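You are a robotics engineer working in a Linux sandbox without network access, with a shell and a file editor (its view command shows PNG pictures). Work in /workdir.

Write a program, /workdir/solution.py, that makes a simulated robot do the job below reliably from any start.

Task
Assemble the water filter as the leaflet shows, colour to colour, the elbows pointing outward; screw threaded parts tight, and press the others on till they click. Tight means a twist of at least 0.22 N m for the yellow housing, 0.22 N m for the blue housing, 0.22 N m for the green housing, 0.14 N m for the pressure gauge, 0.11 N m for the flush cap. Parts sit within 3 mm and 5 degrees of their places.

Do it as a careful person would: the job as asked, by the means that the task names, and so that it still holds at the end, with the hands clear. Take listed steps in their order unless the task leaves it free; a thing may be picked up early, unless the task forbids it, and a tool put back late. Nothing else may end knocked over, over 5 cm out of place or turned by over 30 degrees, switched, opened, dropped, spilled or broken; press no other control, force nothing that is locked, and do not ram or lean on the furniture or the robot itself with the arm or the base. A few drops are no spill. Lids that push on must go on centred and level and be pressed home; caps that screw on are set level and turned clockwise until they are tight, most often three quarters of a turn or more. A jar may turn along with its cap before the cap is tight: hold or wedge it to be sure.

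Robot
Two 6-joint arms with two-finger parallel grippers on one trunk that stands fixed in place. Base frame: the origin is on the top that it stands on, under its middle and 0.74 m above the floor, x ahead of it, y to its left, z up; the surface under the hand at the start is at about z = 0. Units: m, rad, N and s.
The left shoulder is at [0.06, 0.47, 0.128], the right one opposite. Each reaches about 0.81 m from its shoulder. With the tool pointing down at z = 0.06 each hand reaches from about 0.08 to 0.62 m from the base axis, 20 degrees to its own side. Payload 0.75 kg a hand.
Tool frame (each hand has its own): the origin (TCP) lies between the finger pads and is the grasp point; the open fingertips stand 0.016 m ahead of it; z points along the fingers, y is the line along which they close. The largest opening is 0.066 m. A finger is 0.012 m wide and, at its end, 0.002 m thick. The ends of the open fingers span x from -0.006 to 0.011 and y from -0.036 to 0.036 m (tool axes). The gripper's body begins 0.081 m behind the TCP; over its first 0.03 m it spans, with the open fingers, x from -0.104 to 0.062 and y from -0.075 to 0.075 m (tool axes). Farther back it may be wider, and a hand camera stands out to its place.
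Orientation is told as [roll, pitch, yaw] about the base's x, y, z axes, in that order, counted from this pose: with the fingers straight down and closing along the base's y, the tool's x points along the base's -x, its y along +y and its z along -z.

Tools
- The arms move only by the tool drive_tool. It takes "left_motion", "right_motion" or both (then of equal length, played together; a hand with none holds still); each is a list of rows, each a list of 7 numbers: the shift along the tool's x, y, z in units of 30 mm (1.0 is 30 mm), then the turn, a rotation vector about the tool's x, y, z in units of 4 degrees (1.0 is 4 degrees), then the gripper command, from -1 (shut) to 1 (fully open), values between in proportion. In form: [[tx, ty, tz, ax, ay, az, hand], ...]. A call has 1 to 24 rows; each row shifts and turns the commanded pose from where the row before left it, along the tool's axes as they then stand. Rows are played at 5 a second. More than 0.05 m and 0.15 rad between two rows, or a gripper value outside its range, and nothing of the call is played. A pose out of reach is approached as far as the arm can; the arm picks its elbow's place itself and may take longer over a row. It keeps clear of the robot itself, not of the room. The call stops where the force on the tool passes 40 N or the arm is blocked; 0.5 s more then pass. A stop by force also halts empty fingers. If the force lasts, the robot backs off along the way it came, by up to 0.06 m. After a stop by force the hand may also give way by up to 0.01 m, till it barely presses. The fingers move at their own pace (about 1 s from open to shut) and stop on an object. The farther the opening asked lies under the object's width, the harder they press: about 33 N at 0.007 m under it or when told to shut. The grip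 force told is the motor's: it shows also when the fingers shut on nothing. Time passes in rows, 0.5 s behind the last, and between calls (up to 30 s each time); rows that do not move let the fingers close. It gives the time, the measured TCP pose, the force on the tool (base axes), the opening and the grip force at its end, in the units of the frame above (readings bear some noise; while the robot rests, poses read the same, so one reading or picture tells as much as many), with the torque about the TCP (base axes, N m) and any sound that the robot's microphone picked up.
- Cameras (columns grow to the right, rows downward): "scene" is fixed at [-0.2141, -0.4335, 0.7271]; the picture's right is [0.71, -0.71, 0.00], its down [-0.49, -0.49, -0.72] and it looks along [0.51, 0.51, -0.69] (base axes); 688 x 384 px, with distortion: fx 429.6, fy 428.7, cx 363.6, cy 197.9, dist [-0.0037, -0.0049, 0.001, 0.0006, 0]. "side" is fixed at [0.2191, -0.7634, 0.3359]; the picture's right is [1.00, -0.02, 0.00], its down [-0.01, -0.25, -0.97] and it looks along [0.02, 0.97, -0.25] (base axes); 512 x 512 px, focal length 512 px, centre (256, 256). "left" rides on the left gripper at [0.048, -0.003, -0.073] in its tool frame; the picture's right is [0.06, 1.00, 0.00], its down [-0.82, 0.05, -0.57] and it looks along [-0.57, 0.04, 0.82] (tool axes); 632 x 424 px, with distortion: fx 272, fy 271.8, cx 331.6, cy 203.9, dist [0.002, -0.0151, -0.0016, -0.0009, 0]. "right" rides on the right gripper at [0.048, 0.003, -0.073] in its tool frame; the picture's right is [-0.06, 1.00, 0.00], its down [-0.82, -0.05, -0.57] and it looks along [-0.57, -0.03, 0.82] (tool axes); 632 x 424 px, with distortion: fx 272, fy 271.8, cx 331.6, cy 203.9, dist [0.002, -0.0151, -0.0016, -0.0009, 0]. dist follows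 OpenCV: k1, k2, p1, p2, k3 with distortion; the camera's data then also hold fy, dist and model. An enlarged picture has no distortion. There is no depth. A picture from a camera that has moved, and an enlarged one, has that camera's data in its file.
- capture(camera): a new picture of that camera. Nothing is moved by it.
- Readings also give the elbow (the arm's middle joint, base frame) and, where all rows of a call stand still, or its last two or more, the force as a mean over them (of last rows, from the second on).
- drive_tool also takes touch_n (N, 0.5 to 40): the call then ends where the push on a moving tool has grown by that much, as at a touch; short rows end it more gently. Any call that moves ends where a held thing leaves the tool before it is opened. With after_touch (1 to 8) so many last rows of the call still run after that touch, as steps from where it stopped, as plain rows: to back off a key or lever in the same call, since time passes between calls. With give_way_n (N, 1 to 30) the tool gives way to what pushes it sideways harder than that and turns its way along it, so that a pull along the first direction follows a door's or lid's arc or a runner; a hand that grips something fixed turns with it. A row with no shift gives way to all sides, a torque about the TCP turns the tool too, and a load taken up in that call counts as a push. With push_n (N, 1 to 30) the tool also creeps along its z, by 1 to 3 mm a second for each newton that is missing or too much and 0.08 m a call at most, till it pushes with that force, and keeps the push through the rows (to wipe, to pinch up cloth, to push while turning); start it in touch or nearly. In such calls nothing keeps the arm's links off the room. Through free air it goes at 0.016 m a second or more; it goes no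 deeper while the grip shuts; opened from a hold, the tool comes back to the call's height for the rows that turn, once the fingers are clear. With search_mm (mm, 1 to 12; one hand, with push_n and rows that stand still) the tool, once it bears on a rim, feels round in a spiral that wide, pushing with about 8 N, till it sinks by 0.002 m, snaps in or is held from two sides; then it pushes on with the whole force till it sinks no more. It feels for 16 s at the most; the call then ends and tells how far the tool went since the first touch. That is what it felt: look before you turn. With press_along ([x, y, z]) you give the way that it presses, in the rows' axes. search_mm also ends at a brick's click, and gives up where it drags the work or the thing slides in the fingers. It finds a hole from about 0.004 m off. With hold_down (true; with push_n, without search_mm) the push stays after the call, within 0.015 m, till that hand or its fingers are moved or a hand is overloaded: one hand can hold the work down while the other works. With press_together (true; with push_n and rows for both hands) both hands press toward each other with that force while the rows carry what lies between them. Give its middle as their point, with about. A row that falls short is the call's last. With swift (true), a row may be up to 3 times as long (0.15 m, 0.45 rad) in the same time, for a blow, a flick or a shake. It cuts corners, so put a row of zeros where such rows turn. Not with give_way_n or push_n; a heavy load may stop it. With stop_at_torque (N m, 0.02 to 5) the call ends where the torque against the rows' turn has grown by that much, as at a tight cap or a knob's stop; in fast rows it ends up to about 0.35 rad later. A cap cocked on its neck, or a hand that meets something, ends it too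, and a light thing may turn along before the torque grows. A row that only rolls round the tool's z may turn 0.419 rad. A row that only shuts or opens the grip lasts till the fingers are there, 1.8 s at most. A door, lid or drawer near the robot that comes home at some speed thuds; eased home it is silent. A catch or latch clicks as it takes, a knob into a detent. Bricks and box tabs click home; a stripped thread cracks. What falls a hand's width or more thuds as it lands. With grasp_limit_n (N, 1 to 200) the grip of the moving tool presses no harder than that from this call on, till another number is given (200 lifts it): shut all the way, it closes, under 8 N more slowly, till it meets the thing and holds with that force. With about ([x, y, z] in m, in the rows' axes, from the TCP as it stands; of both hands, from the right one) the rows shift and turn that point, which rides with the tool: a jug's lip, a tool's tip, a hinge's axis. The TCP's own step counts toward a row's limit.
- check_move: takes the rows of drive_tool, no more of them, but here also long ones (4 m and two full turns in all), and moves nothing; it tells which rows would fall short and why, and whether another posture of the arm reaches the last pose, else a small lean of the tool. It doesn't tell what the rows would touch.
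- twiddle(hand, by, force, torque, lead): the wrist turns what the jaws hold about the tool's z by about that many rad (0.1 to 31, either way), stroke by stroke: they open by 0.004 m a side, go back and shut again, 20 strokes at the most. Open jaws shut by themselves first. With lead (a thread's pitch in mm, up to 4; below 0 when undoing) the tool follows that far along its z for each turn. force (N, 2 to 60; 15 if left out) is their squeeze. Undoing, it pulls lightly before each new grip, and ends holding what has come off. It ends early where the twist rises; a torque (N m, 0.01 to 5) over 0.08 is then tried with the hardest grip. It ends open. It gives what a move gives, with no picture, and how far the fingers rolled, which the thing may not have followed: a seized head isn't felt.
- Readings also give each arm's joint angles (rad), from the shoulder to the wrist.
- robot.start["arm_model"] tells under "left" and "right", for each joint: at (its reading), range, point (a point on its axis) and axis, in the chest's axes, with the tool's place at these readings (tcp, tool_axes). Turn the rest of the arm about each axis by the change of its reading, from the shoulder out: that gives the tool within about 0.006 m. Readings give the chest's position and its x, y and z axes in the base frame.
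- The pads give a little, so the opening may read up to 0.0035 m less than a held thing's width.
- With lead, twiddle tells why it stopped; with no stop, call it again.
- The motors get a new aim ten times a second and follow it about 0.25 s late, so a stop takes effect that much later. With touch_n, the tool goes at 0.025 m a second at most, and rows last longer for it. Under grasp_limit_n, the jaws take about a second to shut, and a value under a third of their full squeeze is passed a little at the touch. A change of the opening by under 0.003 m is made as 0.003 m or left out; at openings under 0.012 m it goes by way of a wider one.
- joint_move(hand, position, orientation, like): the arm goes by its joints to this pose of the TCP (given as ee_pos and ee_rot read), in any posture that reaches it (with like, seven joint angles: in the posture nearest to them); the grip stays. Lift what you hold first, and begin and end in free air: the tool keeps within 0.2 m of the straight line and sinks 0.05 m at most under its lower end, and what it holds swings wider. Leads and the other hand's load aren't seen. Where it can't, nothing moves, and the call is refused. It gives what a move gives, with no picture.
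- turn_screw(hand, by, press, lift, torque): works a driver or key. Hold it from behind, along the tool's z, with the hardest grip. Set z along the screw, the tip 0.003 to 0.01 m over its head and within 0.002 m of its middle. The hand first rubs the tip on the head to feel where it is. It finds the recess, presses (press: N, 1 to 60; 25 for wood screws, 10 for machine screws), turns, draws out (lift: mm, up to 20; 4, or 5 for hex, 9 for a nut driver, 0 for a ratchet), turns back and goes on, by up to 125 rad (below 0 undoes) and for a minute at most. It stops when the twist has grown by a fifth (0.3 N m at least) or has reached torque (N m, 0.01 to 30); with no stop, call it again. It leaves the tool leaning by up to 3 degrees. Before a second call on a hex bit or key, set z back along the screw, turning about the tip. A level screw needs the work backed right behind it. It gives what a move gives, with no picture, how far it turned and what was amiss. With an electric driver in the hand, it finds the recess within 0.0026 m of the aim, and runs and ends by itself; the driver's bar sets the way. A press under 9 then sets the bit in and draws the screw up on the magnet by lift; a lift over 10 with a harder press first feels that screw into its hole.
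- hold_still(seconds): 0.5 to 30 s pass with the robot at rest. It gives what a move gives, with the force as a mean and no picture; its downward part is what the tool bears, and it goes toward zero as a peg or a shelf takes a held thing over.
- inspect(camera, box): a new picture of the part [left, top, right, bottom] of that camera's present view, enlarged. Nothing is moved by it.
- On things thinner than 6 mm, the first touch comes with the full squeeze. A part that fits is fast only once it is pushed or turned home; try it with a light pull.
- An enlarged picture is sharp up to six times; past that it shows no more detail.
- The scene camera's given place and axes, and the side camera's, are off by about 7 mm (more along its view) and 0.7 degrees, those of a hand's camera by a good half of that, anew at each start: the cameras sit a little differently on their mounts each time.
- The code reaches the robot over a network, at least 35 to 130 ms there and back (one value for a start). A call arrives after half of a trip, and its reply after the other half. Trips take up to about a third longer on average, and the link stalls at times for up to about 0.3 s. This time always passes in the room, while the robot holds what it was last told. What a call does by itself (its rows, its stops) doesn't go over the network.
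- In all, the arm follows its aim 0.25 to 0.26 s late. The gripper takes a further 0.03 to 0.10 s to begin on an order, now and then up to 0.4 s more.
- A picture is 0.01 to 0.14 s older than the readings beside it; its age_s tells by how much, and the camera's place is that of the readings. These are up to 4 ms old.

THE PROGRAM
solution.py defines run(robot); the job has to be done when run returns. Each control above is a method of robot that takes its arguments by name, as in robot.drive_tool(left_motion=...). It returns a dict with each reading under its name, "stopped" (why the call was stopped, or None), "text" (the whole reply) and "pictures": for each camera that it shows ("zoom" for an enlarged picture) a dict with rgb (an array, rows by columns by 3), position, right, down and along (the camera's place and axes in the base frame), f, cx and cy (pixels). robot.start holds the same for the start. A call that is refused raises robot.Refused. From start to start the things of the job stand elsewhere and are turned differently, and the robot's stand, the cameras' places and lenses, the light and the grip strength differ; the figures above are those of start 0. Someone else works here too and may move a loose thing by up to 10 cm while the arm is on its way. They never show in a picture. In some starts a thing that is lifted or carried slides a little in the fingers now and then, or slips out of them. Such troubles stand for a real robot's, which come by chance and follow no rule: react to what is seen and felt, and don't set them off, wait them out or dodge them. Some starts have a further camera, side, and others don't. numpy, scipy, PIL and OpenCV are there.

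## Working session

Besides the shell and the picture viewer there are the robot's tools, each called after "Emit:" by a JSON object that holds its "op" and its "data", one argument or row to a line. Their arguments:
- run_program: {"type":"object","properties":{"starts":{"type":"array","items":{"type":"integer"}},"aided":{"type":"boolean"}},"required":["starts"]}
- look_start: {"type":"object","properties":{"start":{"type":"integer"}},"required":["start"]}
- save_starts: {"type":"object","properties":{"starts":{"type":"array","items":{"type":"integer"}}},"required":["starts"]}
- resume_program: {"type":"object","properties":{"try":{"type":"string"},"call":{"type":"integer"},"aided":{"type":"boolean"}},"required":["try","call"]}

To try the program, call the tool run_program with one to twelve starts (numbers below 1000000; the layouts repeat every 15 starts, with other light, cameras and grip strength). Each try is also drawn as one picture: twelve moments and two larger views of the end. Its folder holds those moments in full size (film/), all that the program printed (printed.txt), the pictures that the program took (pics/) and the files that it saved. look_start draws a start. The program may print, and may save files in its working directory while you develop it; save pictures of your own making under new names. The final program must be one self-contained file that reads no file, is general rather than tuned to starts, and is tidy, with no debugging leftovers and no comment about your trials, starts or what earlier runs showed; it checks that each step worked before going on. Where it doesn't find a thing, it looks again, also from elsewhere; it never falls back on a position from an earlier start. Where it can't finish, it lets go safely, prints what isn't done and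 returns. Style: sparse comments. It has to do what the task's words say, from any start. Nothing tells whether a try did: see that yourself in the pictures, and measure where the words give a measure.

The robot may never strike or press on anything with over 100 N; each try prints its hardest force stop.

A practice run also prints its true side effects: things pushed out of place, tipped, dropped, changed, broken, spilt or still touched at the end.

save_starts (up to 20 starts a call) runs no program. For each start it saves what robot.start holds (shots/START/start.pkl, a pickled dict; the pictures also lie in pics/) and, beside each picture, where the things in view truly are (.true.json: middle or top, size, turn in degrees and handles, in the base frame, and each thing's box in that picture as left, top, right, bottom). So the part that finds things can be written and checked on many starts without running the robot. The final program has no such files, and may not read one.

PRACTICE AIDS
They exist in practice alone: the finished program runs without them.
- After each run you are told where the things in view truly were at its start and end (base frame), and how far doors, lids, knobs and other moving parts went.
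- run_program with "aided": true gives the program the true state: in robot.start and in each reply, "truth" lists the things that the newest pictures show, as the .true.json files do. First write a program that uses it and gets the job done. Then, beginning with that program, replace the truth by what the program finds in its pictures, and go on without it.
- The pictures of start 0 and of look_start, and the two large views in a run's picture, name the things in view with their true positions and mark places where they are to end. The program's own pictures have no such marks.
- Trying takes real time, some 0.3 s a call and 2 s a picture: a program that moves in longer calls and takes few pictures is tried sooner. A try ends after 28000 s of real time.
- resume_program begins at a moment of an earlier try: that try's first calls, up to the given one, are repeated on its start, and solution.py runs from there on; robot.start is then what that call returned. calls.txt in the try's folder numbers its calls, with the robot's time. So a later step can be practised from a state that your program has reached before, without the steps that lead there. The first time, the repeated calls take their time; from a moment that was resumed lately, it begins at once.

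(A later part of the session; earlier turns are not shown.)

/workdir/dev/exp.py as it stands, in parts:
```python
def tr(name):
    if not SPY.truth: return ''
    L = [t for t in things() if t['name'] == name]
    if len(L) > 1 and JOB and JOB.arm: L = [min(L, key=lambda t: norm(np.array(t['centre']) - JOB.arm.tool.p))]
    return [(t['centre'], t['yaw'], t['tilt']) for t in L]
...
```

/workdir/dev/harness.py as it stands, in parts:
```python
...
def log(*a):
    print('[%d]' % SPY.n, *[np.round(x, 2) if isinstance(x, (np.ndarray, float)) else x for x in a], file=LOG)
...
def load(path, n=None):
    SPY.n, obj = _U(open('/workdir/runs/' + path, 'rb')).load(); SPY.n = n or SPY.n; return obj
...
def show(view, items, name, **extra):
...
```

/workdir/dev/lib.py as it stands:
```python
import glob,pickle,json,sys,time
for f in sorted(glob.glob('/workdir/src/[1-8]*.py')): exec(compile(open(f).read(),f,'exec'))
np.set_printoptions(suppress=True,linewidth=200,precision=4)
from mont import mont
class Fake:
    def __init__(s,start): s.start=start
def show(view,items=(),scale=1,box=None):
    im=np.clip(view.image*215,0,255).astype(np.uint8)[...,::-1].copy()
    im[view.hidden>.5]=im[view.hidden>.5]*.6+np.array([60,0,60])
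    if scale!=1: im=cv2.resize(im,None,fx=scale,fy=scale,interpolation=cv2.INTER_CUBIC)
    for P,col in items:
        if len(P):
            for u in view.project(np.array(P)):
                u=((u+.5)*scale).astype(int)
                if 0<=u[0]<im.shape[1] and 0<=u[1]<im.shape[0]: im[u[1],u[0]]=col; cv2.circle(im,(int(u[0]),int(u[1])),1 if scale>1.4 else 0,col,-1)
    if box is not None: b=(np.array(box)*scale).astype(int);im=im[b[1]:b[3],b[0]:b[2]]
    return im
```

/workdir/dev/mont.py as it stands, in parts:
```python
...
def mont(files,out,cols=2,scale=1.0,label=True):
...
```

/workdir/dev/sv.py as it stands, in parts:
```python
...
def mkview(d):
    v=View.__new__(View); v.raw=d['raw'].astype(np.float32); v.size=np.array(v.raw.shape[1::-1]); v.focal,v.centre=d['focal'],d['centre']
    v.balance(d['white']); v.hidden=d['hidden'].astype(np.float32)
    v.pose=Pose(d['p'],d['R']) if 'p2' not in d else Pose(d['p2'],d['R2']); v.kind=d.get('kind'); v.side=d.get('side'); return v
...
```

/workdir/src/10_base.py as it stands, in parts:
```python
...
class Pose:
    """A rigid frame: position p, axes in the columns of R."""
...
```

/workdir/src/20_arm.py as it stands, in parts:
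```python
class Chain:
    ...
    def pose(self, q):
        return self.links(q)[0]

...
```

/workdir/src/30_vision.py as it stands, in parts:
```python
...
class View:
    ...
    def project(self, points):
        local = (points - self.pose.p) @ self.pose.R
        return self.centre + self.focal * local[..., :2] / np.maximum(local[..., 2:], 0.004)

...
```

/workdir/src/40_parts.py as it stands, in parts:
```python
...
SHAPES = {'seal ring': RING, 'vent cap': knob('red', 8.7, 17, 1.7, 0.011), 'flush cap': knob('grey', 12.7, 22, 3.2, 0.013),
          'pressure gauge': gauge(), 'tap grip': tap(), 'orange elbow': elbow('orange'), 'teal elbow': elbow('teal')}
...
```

View /workdir/pics/m.png

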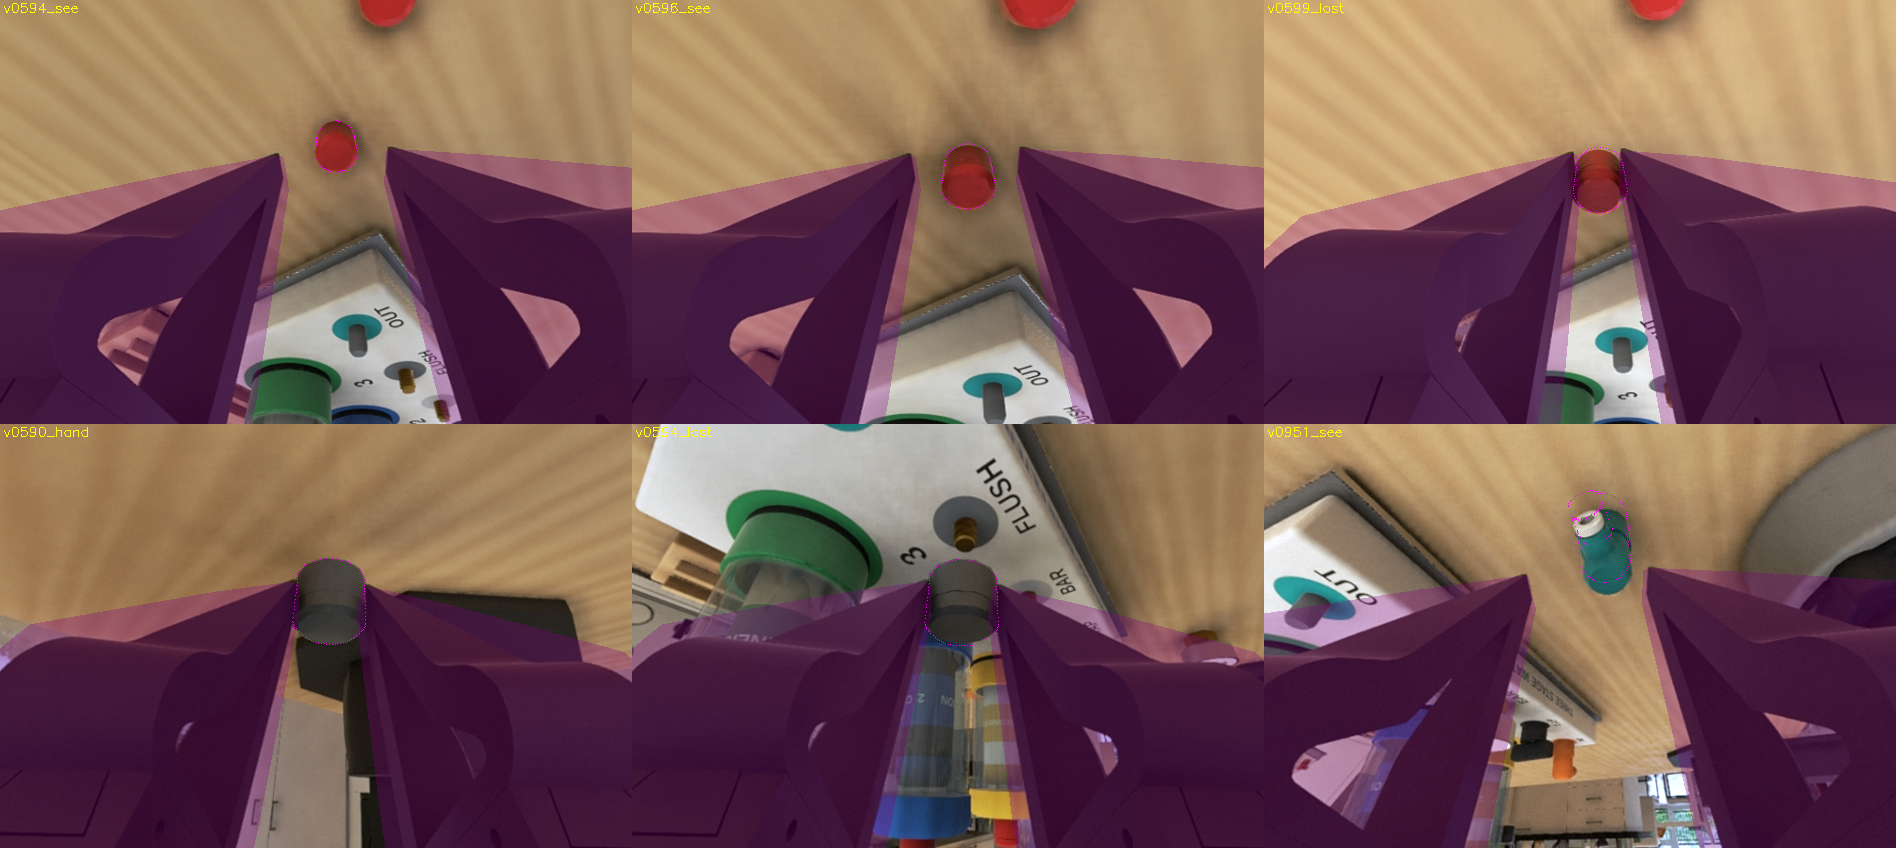

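```bash
cd /workdir && cat > dev/st1.py <<'E'
import re,sys,glob,collections,numpy as np
S=collections.defaultdict(list); TT=collections.defaultdict(list)
for d in sys.argv[1:]:
    step=None; T={int(l.split()[0]):float(l.split()[1]) for l in open(d+'/calls.txt') if l.split()[0].isdigit()}; last=('start',0)
    for l in open(d+'/log.txt'):
        m=re.match(r'\[(\d+)\]\s+(.*)',l)
        if not m: continue
        n,t=int(m[1]),m[2]
        if t.startswith(('STEP','DONE')):
            TT[last[0]].append((T.get(n,0)-T.get(last[1],0),n-last[1]))
            step=re.sub(r' on the.*|yellow |blue |green ','',t[5:]); last=(step,n)
        m=re.match(r'(see|in hand|seated|fix) \[[^\]]*\] (\d+) ([\d.]+)',t)
        if m: S[step,m[1]].append((int(m[2]),float(m[3])))
for k in sorted(S):
    a=np.array(S[k]); print('%-16s %-8s n=%3d count min %3d p10 %3d med %3d  share min %.2f p10 %.2f med %.2f'%(*k,len(a),a[:,0].min(),np.percentile(a[:,0],10),np.median(a[:,0]),a[:,1].min(),np.percentile(a[:,1],10),np.median(a[:,1])))
print({k:np.median(v,0).round().tolist() for k,v in TT.items()})
E
python3 dev/st1.py runs/043_start1[5-8]
```

```text
cartridge        fix      n= 24 count min  65 p10  70 med  90  share min 0.87 p10 0.91 med 1.00
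cartridge        in hand  n= 42 count min  44 p10  54 med  79  share min 0.29 p10 0.35 med 0.48
cartridge        seated   n= 12 count min  74 p10  83 med 107  share min 0.24 p10 0.27 med 0.36
cartridge        see      n= 30 count min  83 p10 118 med 140  share min 0.33 p10 0.39 med 0.50
flush cap        fix      n=  7 count min  59 p10  62 med  68  share min 0.84 p10 0.86 med 0.91
flush cap        in hand  n= 13 count min   0 p10  14 med  32  share min 0.00 p10 0.26 med 0.53
flush cap        seated   n=  3 count min  35 p10  38 med  51  share min 0.36 p10 0.39 med 0.53
flush cap        see      n=  8 count min  36 p10  39 med  55  share min 0.37 p10 0.40 med 0.56
housing          fix      n= 24 count min  12 p10  69 med  91  share min 0.75 p10 0.94 med 1.00
housing          in hand  n= 48 count min  32 p10  48 med  57  share min 0.32 p10 0.46 med 0.53
housing          seated   n= 12 count min  74 p10  75 med  80  share min 0.56 p10 0.57 med 0.61
housing          see      n= 37 count min  49 p10  59 med  77  share min 0.37 p10 0.46 med 0.58
orange elbow     fix      n=  4 count min  62 p10  62 med  68  share min 1.00 p10 1.00 med 1.00
orange elbow     in hand  n=  7 count min  53 p10  53 med  60  share min 0.46 p10 0.47 med 0.53
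orange elbow     seated   n=  4 count min 106 p10 107 med 113  share min 0.60 p10 0.61 med 0.64
orange elbow     see      n=  8 count min  23 p10  23 med 117  share min 0.13 p10 0.14 med 0.68
pressure gauge   fix      n=  6 count min  55 p10  58 med  63  share min 0.79 p10 0.83 med 0.93
pressure gauge   in hand  n=  9 count min  47 p10  47 med  51  share min 0.94 p10 0.96 med 1.00
pressure gauge   seated   n=  3 count min  72 p10  72 med  72  share min 1.00 p10 1.00 med 1.00
pressure gauge   see      n=  6 count min  71 p10  71 med  72  share min 0.99 p10 0.99 med 1.00
seal ring        fix      n= 24 count min  45 p10  55 med  75  share min 0.76 p10 0.81 med 0.92
seal ring        in hand  n= 36 count min  63 p10  65 med  68  share min 0.94 p10 0.96 med 0.99
seal ring        seated   n= 12 count min  15 p10  57 med  61  share min 0.17 p10 0.56 med 0.60
seal ring        see      n= 24 count min  80 p10  83 med  87  share min 0.85 p10 0.87 med 0.90
tap grip         fix      n=  6 count min  49 p10  50 med  66  share min 0.80 p10 0.88 med 0.96
tap grip         in hand  n=  9 count min  30 p10  31 med  42  share min 0.45 p10 0.46 med 0.61
tap grip         seated   n=  3 count min  63 p10  63 med  66  share min 0.44 p10 0.44 med 0.46
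tap grip         see      n=  6 count min 101 p10 101 med 106  share min 0.67 p10 0.68 med 0.69
teal elbow       fix      n=  4 count min  55 p10  56 med  60  share min 0.86 p10 0.87 med 0.91
teal elbow       in hand  n= 10 count min  52 p10  52 med  56  share min 0.46 p10 0.48 med 0.53
teal elbow       seated   n=  4 count min  96 p10  96 med  99  share min 0.56 p10 0.56 med 0.56
teal elbow       see      n=  9 count min  25 p10  65 med 110  share min 0.14 p10 0.37 med 0.64
vent cap         fix      n= 22 count min  34 p10  42 med  52  share min 0.38 p10 0.46 med 0.60
vent cap         in hand  n= 38 count min   0 p10  13 med  18  share min 0.00 p10 0.40 med 0.58
vent cap         seated   n= 13 count min   0 p10  26 med  47  share min 0.00 p10 0.36 med 0.65
vent cap         see      n= 30 count min  16 p10  27 med  41  share min 0.23 p10 0.38 med 0.57
{'start': [119.0, 82.0], 'seal ring': [31.0, 20.0], 'cartridge': [35.0, 26.0], 'housing': [140.0, 71.0], 'vent cap': [50.0, 34.0], 'flush cap': [235.0, 156.0], 'pressure gauge': [223.0, 136.0], 'tap grip': [36.0, 23.0], 'orange elbow': [82.0, 50.0], 'teal elbow': [91.0, 81.0]}
```

```bash
cd /workdir && sed -n '/^\[94[0-9]\]/p;/^\[9[5-7][0-9]\]/p' runs/043_start17/log.txt | grep -v found | cut -c1-250 | head -40; echo; sed -n '/^\[7[5-8][0-9]\]/p' runs/043_start18/log.txt | grep -v found | cut -c1-200 | head -60
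```

```text
[940]       lower [0.8  0.98 1.1 ] [-7.63 -7.65  5.21  7.16 -3.82 -2.33]
[941]       lower [-1.16 -0.38  0.39] [ 4.11  0.72 -3.07 -1.65  7.29  0.75]
[942]    shut 11.0 [-1.21  0.   -1.83  0.   -0.76 -0.  ]
[944]    in hand [  0.13   0.14  -0.06  -1.19 -46.54 -32.75] 56 0.76
[947]    in hand [  0.19   0.02  -0.44   1.15 -17.73  93.53] 45 0.65
[947]    fix [ 1.03  0.43 -0.71 -2.22  0.1  -0.3 ] 79 1.0
[949]    in hand [ 0.16  0.01 -0.14  2.59  8.32 85.83] 39 0.56
[949]    fix [-0.02 -0.41  0.69 -2.2  -0.1  -1.77] 68 0.8
[950]       lower [-1.28 -1.15 -0.51] [ 3.23  1.87 -0.98  1.43 -1.27 -0.07]
[951]       lower [0.02 0.33 0.78] [ 1.76  0.38 -3.27 -3.86  6.38  0.37]
[952]    touch [-0.3  -0.88  6.34] [-0.5 -0.1  2.2] [([0.24, 0.102, 0.057], 98.0, 3)]
[953]    push 4 0 0 [-0.83 -0.54 -0.44] [ 0.99 -0.86 10.32]  [([0.24, 0.102, 0.052], 98.0, 4)]
[954]    push 9 0 0 [-0.87 -0.36 -0.72] [ 1.96 -2.3  14.4 ]  [([0.24, 0.102, 0.052], 99.0, 4)]
[955]     drive_tool  heard: snap
[955]    push 14 0 0 [-1.5  -0.75 -1.92] [ 3.96 -4.42 18.82] snap [([0.239, 0.102, 0.051], 99.0, 1)]
[959]    seated [ -0.75  -0.52   0.87  -0.    -0.   136.41] 68 0.47 [([0.239, 0.102, 0.051], 99.0, 0)]
[959] END tap grip True [([0.239, 0.102, 0.051], 99.0, 0)]
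[959] saved
[959] STEP orange elbow
[959]    direct 1.62 [(np.float64(0.92), 'left', 0.3), (np.float64(1.72), 'left', 0.45), (np.float64(2.39), 'left', 0.15), (np.float64(2.49), 'left', 0.45)]
[959]    plan 1.62 left 0.3 [238.32 163.68  35.03]
[962]    see [   1.88   -0.43   -2.05    0.      0.   -157.1 ] 133 0.76
[963]       lower [-1.09 -0.66 -0.46] [-0.07  1.34  0.58  5.65  1.57  3.01]
[964]    see [-0.25 -0.12 -0.58  0.    0.   -8.68] 117 0.67
[965]       lower [-1.14 -1.47  0.16] [ 2.77  3.24 -4.8   3.26  7.11  7.86]
[966]       lower [-0.17  0.81  0.12] [-1.24 -3.93  5.83 -0.32 -4.64 -2.37]
[967]    shut 22.0 [-0.5   0.   -1.55  0.    0.68 -0.88]
[969]    in hand [-0.34  0.    0.08  3.46 -6.42  5.13] 78 0.67
[970] MOVED orange elbow [0.464, 0.341, 0.01] 95 by 128.78 hand 203.84
[970]     drive_tool stopped in row 6 (left hand): the held thing left the tool; the commanded pose is now the measured one stopped in row 6 (left hand): the held thing left the tool; the commanded pose is now the measured one
[971] TROUBLE orange elbow the hand was stopped [([0.464, 0.341, 0.01], -164.0, 95)]

[750]    see [-0.09 -0.03 -0.76 -0.   -0.   -0.  ] 49 0.68
[751]       lower [ 1.05 -0.2  -0.92] [ -1.3    9.43 -15.18  -1.23  10.55  -9.6 ]
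[752]    shut 16.9 [-0.82  0.   -1.3  -0.    2.36 -0.  ]
[754]    in hand [-0.37  0.4   0.64 -1.58  0.25 -0.  ] 28 0.9
[756]    in hand [-0.46  0.5   1.    0.14 -2.54  0.  ] 17 0.52
[756]    fix [ 0.71 -1.09 -0.68 -0.24  0.24 -0.  ] 54 0.61
[758]    in hand [ 0.04  0.05 -0.17  0.71 -0.74 -0.  ] 23 0.7
[758]    fix [-0.23 -0.15 -1.68  0.28 -0.01 -0.  ] 34 0.49
[759]       lower [ 2.02  0.17 -0.61] [-5.47  1.42  0.07  2.5  -4.58 -4.32]
[760]       lower [-0.6  -0.66 -0.42] [ 2.28  3.05 -2.85 -0.35  2.89  1.04]
[761]       lower [-1.2  -0.61  0.99] [ 5.46 -0.68 -2.37 -4.24  3.42 10.53]
[762]       lower [-0.01  0.76 -1.18] [-2.43  1.3   2.08  2.59  0.83 -1.75]
[763]    touch [-0.73 -0.71  5.91] [ 0.9 -2.1 10.2] [([0.31, 0.133, 0.175], -69.0, 1)]
[764]    push 4 0 0 [-0.68 -0.83  3.82] [ 2.19 -2.17 13.51]  [([0.31, 0.133, 0.175], -69.0, 1)]
[765]    push 9 0 0 [-1.14 -0.82  3.46] [ 2.86 -2.57 18.13]  [([0.31, 0.132, 0.174], -69.0, 1)]
[766]    push 14 0 0 [-2.21 -0.13  2.47] [ 1.83 -0.4  21.21]  [([0.309, 0.133, 0.174], -71.0, 5)]
[767]    push 19 0 0 [-1.06  1.9  -6.25] [ 5.35 -2.1  18.34]  [([0.31, 0.136, 0.17], -82.0, 29)]
[768]    push 24 0 0 [-1.34  2.29 -7.87] [ 7.41 -3.95 24.23]  [([0.31, 0.137, 0.17], -82.0, 33)]
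[772]    seated [  0.47   0.29 -12.    -0.     0.    -0.  ] 23 0.32 [([0.31, 0.137, 0.17], -81.0, 31)]
[774]       lower [-0.86  0.47 -0.98] [ -1.21  -7.77  14.24   4.16 -12.48  -3.69]
[775]    push 4 0 0 [ 0.23 -0.28  0.84] [ 4.49 -5.38 13.92]  [([0.309, 0.136, 0.17], -83.0, 31)]
[776]    push 8 0 0 [-2.68 -2.01  0.81] [ 2.71 -3.72 17.02]  [([0.308, 0.136, 0.17], -88.0, 33)]
[777]    push 12 0 0 [-4.34 -2.23  0.67] [-1.5   0.21 16.68]  [([0.308, 0.136, 0.17], -90.0, 36)]
[778]    push 16 0 0 [-5.29 -2.68  0.55] [-1.01 -0.94 21.41]  [([0.307, 0.135, 0.17], -92.0, 37)]
[779]    push 20 0 0 [-11.9   -5.94  -3.01] [-8.42  3.42 21.16]  [([0.304, 0.134, 0.168], -97.0, 53)]
[780]    push 24 0 0 [-18.97 -10.35 -13.47] [-10.84  -3.24  16.69]  [([0.3, 0.132, 0.164], -92.0, 87)]
[781]    push 28 0 0 [-20.03 -10.87 -15.25] [-18.37   0.2   17.36]  [([0.3, 0.132, 0.164], -89.0, 89)]
[782]    push 32 0 0 [-18.51 -12.35 -14.94] [-24.59   2.13  21.08]  [([0.302, 0.132, 0.165], -84.0, 88)]
[783]     drive_tool stopped in row 3 (left hand): the arm was blocked (hand on something outside); the commanded pose is now the measured one stopped in row 3 (left hand): the arm was blocked (hand o
[786] MOVED vent cap [0.298, 0.124, 0.165] 89 by 6.32 hand 40.1
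[788]    seated [ 0.  0.  0.  0.  0. -0.] 0 0.0 [([0.299, 0.123, 0.165], -84.0, 87)]
[788] END vent cap on the yellow housing False [([0.299, 0.123, 0.165], -84.0, 87)]
[788] saved
[788] STEP vent cap on the blue housing
[788]    direct 1.05 [(np.float64(0.04), 'left', 0), (np.float64(0.28), 'left', 0.15), (np.float64(0.89), 'right', 0.3), (np.float64(0.89), 'left', 0.3)]
[788]    plan 1.05 right 0.3 [310.63  41.06 156.92]
```

```bash
cd /workdir && cat > dev/vv.py <<'E'
from sv import *
def loadv(f):
    d=pickle.load(open(f,'rb')); v=mkview(d); return v,d['part'],Pose(d['pp'],d['pR']),d
def crop(v,sh,pose,items=(),scale=4,half=60):
    c=v.project(pose(Z*sh.height*(.9 if sh.height>.11 else .5))); c=np.clip(c,half,v.size-half)
    return show(v,items,scale,(c[0]-half,c[1]-half,c[0]+half,c[1]+half))
E
cat > dev/c1.py <<'E'
from vv import *
out=[]
for f in ['043_start18/v0599_lost','043_start18/v0799_lost','043_start17/v0594_lost','043_start18/v0758_hand','043_start18/v0859_see','043_start16/v0951_see']:
    v,n,p,d=loadv('../runs/'+f+'.pkl'); sh=SHAPES[n]; v.hidden*=0
    out.append(crop(v,sh,p))
    c=v.project(p(Z*sh.height/2)).astype(int)
    if len(out) in (1,3): print(f); print(np.round(v.image[c[1]-44:c[1]+48:6,c[0]],2).T)
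mont(out,'../pics/m.png',3)
E
cd dev; python3 c1.py
```

```text
043_start18/v0599_lost
[[0.92 0.88 0.86 0.7  0.7  0.72 0.66 0.6  0.62 0.6  0.58 0.57 0.55 0.86 0.7  0.68]
 [0.77 0.73 0.67 0.25 0.25 0.25 0.18 0.18 0.2  0.19 0.2  0.21 0.2  0.58 0.56 0.55]
 [0.56 0.52 0.5  0.19 0.18 0.19 0.16 0.19 0.22 0.21 0.23 0.23 0.22 0.48 0.43 0.41]]
043_start17/v0594_lost
[[0.33 0.34 0.34 0.34 0.33 0.31 0.32 0.32 0.2  0.23 0.24 0.23 0.23 0.24 0.17 0.26]
 [0.31 0.32 0.32 0.31 0.31 0.3  0.3  0.31 0.2  0.23 0.23 0.22 0.22 0.23 0.24 0.32]
 [0.28 0.29 0.29 0.28 0.28 0.26 0.26 0.27 0.2  0.21 0.21 0.19 0.2  0.21 0.35 0.44]]
```

View /workdir/pics/m.png

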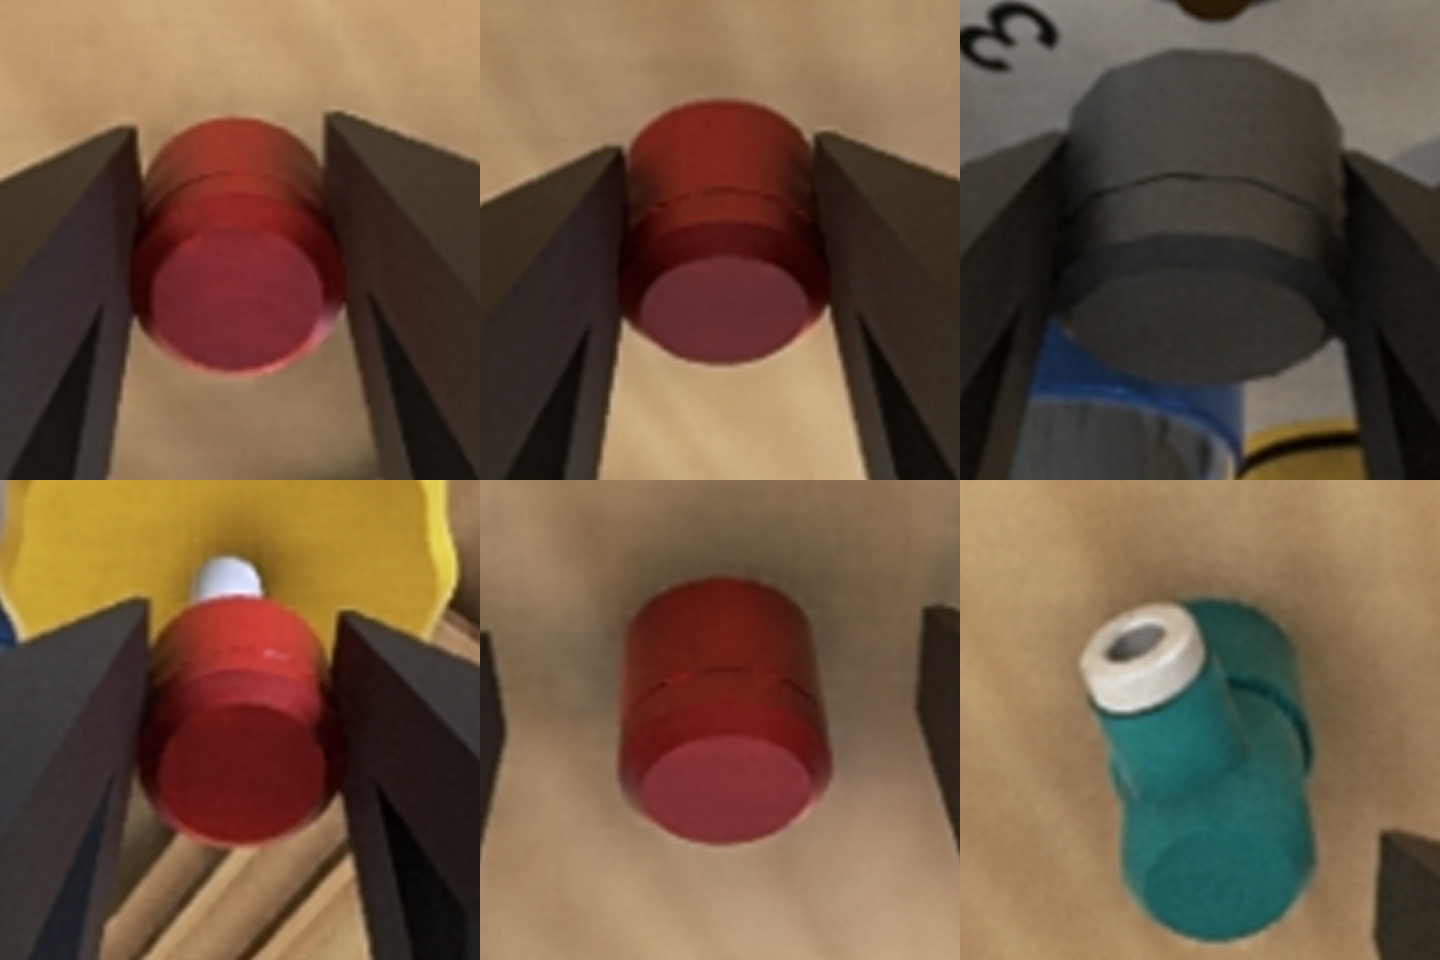

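```bash
cd /workdir && cat > dev/st2.py <<'E'
import re,sys
pat=sys.argv[1]
for d in sys.argv[2:]:
    on=False
    for l in open(d+'/log.txt'):
        m=re.match(r'\[(\d+)\]\s+(.*)',l)
        if not m: continue
        t=re.sub(r'\s+',' ',m[2])
        if t.startswith('STEP'):
            on=re.search(pat,t); k=0
            if on: print('\n'+d[-7:],m[1],t[5:12],end=': ')
        if not on: continue
        g=lambda s:[float(x) for x in s.split()]
        v=re.findall(r'\[([-\d. e]+)\]',t); tr=re.search(r'\(\[([^\]]*)\], ([-\d.]+), (\d+)',t); trs=tr and '(%s y%s t%s)'%(','.join('%.0f'%(1000*float(x)) for x in tr[1].split(',')),tr[2][:-2],tr[3])
        if t.startswith('fix'): print('fz%.1f'%g(v[0])[2],end=' ')
        if t.startswith('touch'): print('T%.1f/%.0fN'%(g(v[0])[2],g(v[1])[2]),trs,end=' ')
        if t.startswith('push'):
            k+=1
            if t.split()[1]=='4' or 'snap' in t: print('P%s %.1f/%.0fN%s'%(t.split()[1],g(v[0])[2]+2,g(v[1])[2],'*' if 'snap' in t else ''),trs if 'elbow' in pat else '',end=' ')
        if t.startswith('seated'): print('S z%.1f y%.0f'%(g(v[0])[2],g(v[0])[5]*.0573),trs,end=' ')
E
python3 dev/st2.py 'vent|cartr|tap' runs/043_start1[5-8]; python3 dev/st2.py 'elbow' runs/043_start1[5-8];  python3 dev/st2.py 'flush|gauge|hous|ring' runs/043_start1[5-6]
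```

```text
start15 139 yellow : fz-0.1 fz-0.1 T12.2/6N (212,132,99 y-96 t0) P4 3.8/15N  P14 -0.6/16N*  S z0.3 y0 (212,132,86 y-96 t0) 
start15 165 blue ca: fz-0.3 fz0.1 T14.3/3N (212,40,101 y-119 t0) P4 5.0/10N  P19 -0.7/21N*  S z-0.5 y0 (212,40,86 y-119 t0) 
start15 191 green c: fz1.5 fz-1.4 T10.8/5N (212,-51,98 y-130 t1) P4 3.7/11N  P24 -1.4/28N*  S z-1.0 y-0 (211,-52,86 y-130 t1) 
start15 454 vent ca: fz1.0 fz-0.4 T7.9/5N (212,131,173 y-138 t1) fz0.2 T5.0/3N (212,131,170 y-138 t1) P4 0.9/7N  P14 -0.3/13N*  S z0.1 y0 (212,132,165 y-138 t0) 
start15 484 vent ca: fz-2.3 fz0.6 T5.6/5N (212,40,173 y-104 t0) P4 1.6/6N  P14 -2.2/14N*  S z-0.5 y-0 (212,40,165 y-104 t0) 
start15 509 vent ca: fz-1.7 fz-0.8 T6.2/1N (213,-53,174 y-109 t0) P4 -1.1/6N  P19 -4.0/19N*  S z0.9 y-0 (212,-52,165 y-113 t0) 
start15 877 tap gri: fz-0.5 fz0.4 T4.3/3N (140,101,56 y90 t1) P4 1.0/11N  P9 -0.2/15N*  S z0.2 y1 (140,102,51 y90 t0) 
start16 142 yellow : fz-0.3 fz0.2 T12.1/2N (312,132,99 y-66 t0) P4 4.8/13N  P19 -0.2/22N*  S z0.5 y-0 (311,132,86 y-66 t1) 
start16 167 blue ca: fz-0.3 fz-0.1 T12.5/3N (312,39,99 y-140 t1) P4 4.5/11N  P19 -0.8/20N*  S z-1.4 y0 (312,40,86 y-140 t0) 
start16 191 green c: fz0.1 fz-0.2 T12.8/4N (312,-52,100 y-166 t0) P4 4.8/11N  P14 0.6/17N*  S z1.0 y0 (312,-52,87 y-166 t0) 
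start16 447 vent ca: fz-2.4 fz0.5 T4.2/4N (312,132,171 y-44 t0) P4 -1.0/6N  P19 -1.9/21N*  S z-0.3 y0 (312,132,165 y-44 t0) 
start16 471 vent ca: fz0.4 fz-1.2 T7.0/4N (312,39,173 y-133 t1) P4 3.6/4N  S z-2.4 y-0 (312,40,166 y-144 t0) P4 -0.6/4N  P28 -2.2/24N*  S z-0.2 y-0 (312,40,165 y-144 t0) 
start16 516 vent ca: fz-0.1 fz-0.9 T10.1/3N (313,-51,175 y-115 t1) fz0.6 T7.0/4N (313,-52,173 y-115 t0) P4 -0.3/3N  P19 -1.4/23N*  S z1.4 y-0 (312,-52,165 y-114 t0) 
start16 858 tap gri: fz-0.6 fz0.3 T6.3/4N (241,102,57 y92 t4) P4 1.6/10N  P14 0.2/19N*  S z-0.2 y2 (240,102,51 y92 t0) 
start17 145 yellow : fz0.1 fz-0.5 T13.2/2N (312,132,100 y-112 t0) P4 5.2/8N  P19 -0.7/18N*  S z-0.1 y0 (312,133,86 y-112 t1) 
start17 168 blue ca: fz0.1 fz-0.0 T12.1/4N (312,41,99 y-49 t0) P4 5.7/8N  P19 -0.2/21N*  S z-1.9 y0 (311,41,87 y-49 t2) 
start17 189 green c: fz-0.5 fz0.1 T13.3/3N (313,-52,100 y-136 t0) P4 5.1/11N  P14 1.0/19N*  S z-0.3 y-0 (312,-52,87 y-137 t0) 
start17 470 vent ca: fz1.0 fz-1.3 T4.9/4N (311,132,171 y-45 t1) P4 1.4/7N  P19 -2.1/16N*  S z0.3 y0 (311,132,166 y11 t0) 
start17 502 vent ca: fz0.0 fz-0.5 T7.2/4N (311,40,173 y-69 t0) P4 5.0/9N  S z-2.8 y0 (312,40,166 y-62 t0) P4 0.1/11N  P16 -1.5/16N*  S z0.3 y-0 (312,40,165 y-63 t0) 
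start17 538 vent ca: fz-2.6 fz-1.0 T4.6/2N (312,-51,173 y-55 t2) P4 -0.3/4N  P19 -3.7/18N*  S z-0.1 y-0 (312,-52,165 y-55 t0) 
start17 934 tap gri: fz-0.7 fz0.7 T6.3/2N (240,102,57 y98 t3) P4 1.6/10N  P14 0.1/19N*  S z0.9 y8 (239,102,51 y99 t0) 
start18 161 yellow : fz-0.5 fz0.0 T12.4/4N (312,132,99 y-119 t1) P4 4.1/12N  P14 -0.6/15N*  S z1.0 y0 (312,133,86 y-118 t1) 
start18 183 blue ca: fz-0.4 fz-0.1 T13.1/4N (312,40,99 y-113 t0) P4 4.4/11N  P14 -0.5/15N*  S z-1.1 y-0 (312,41,86 y-113 t2) 
start18 209 green c: fz-0.5 fz0.1 T12.5/5N (312,-52,99 y-131 t0) P4 4.6/12N  P14 -0.6/17N*  S z0.1 y0 (312,-53,86 y-131 t1) 
start18 518 vent ca: 
start18 655 vent ca: fz-0.7 fz-1.7 T5.9/10N (310,133,175 y-69 t1) P4 5.8/14N  S z-12.0 y-0 (310,137,170 y-81 t31) P4 2.8/14N  S z0.0 y-0 (299,123,165 y-84 t87) 
start18 788 vent ca: 
start18 854 vent ca: 
start18 908 vent ca: 
start15 900 orange : fz-0.1 fz-0.1 T7.8/3N (140,170,63 y-88 t0) P4 3.7/5N (140,171,59 y-88 t1) S z-4.0 y3 (140,170,56 y-86 t0) P4 0.2/9N (140,170,56 y-87 t0) P12 -0.7/23N* (140,170,55 y-86 t1) S z-1.4 y3 (140,170,55 y-86 t0) 
start15 938 teal el: fz-0.6 fz0.3 T7.4/4N (139,-91,63 y-92 t2) P4 2.3/8N (139,-91,57 y-95 t5) S z-3.6 y-5 (139,-90,56 y-96 t0) P4 -0.7/7N (139,-90,56 y-96 t0) P16 -1.7/25N* (139,-90,55 y-97 t0) S z-0.9 y-6 (139,-90,55 y-97 t0) 
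start16 880 orange : fz-0.4 fz-0.0 T7.4/4N (240,170,63 y-88 t0) P4 2.0/5N (240,171,58 y-89 t2) S z-4.4 y2 (240,170,56 y-88 t0) P4 -0.1/7N (240,170,56 y-88 t0) P12 -1.5/20N* (240,170,55 y-88 t0) S z-1.6 y2 (240,170,55 y-88 t0) 
start16 913 teal el: 
start16 998 teal el: fz-0.8 fz0.3 T7.7/4N (239,-90,63 y-92 t0) P4 0.8/5N (239,-91,56 y-92 t1) S z-3.3 y-1 (239,-90,56 y-92 t0) P4 0.1/8N (240,-90,56 y-92 t0) P16 -1.1/21N* (240,-90,55 y-91 t0) S z-0.7 y-1 (240,-90,55 y-91 t0) 
start17 959 orange : 
start17 1016 orange : 
start17 1066 orange : 
start15 80 seal ri: fz0.0 fz0.2 S z-1.0 y-0 (213,132,38 y-154 t0) 
start15 100 seal ri: fz0.1 fz0.1 S z-1.1 y-0 (213,40,38 y-170 t0) 
start15 119 seal ri: fz-0.3 fz-0.1 S z-0.6 y-0 (213,-52,38 y-20 t0) 
start15 220 yellow : fz-0.3 fz-0.6 T14.1/0N (210,134,117 y14 t2) S z-1.4 y0 (212,132,103 y-31 t0) 
start15 338 blue ho: fz0.2 fz-0.3 T8.2/8N (214,40,111 y124 t1) S z-1.0 y0 (212,40,103 y107 t0) 
start15 394 green h: fz0.2 fz-0.5 T5.2/14N (212,-52,109 y79 t0) S z0.0 y0 (212,-52,103 y74 t0) 
start15 454 vent ca: fz1.0 fz-0.4 T7.9/5N (212,131,173 y-138 t1) fz0.2 T5.0/3N (212,131,170 y-138 t1) P4 0.9/7N  P14 -0.3/13N*  S z0.1 y0 (212,132,165 y-138 t0) 
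start15 484 vent ca: fz-2.3 fz0.6 T5.6/5N (212,40,173 y-104 t0) P4 1.6/6N  P14 -2.2/14N*  S z-0.5 y-0 (212,40,165 y-104 t0) 
start15 509 vent ca: fz-1.7 fz-0.8 T6.2/1N (213,-53,174 y-109 t0) P4 -1.1/6N  P19 -4.0/19N*  S z0.9 y-0 (212,-52,165 y-113 t0) 
start15 533 flush c: fz0.1 fz-0.0 T5.6/3N None S z-0.8 y0 None 
start15 741 pressur: fz0.2 fz0.2 T7.1/2N (140,39,59 y-129 t0) S z0.0 y-0 (140,40,52 y-124 t0) 
start16 83 seal ri: fz-0.0 fz-0.4 S z-1.5 y-0 (312,132,38 y-141 t0) 
start16 103 seal ri: fz0.2 fz0.2 S z-0.5 y-0 (312,40,38 y-156 t0) 
start16 121 seal ri: fz-0.1 fz-0.2 S z-0.7 y0 (311,-52,38 y-35 t0) 
start16 247 yellow : fz0.6 fz-0.4 T5.5/12N (312,132,109 y145 t0) S z0.2 y-0 (312,132,103 y140 t0) 
start16 321 blue ho: fz-0.5 fz0.9 T6.6/10N (312,40,109 y146 t0) S z-0.1 y0 (312,40,103 y141 t0) 
start16 392 green h: fz-0.3 fz0.3 T6.2/4N (312,-52,109 y69 t0) S z-0.4 y0 (312,-52,103 y64 t0) 
start16 447 vent ca: fz-2.4 fz0.5 T4.2/4N (312,132,171 y-44 t0) P4 -1.0/6N  P19 -1.9/21N*  S z-0.3 y0 (312,132,165 y-44 t0) 
start16 471 vent ca: fz0.4 fz-1.2 T7.0/4N (312,39,173 y-133 t1) P4 3.6/4N  S z-2.4 y-0 (312,40,166 y-144 t0) P4 -0.6/4N  P28 -2.2/24N*  S z-0.2 y-0 (312,40,165 y-144 t0) 
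start16 516 vent ca: fz-0.1 fz-0.9 T10.1/3N (313,-51,175 y-115 t1) fz0.6 T7.0/4N (313,-52,173 y-115 t0) P4 -0.3/3N  P19 -1.4/23N*  S z1.4 y-0 (312,-52,165 y-114 t0) 
start16 545 flush c: fz0.7 fz-0.9 T11.0/10N None fz0.4 T6.6/3N None S z-0.4 y0 None 
start16 703 pressur: fz0.1 fz0.3 T6.5/3N (240,40,58 y29 t0) S z0.6 y-0 (240,40,52 y29 t0) 
```

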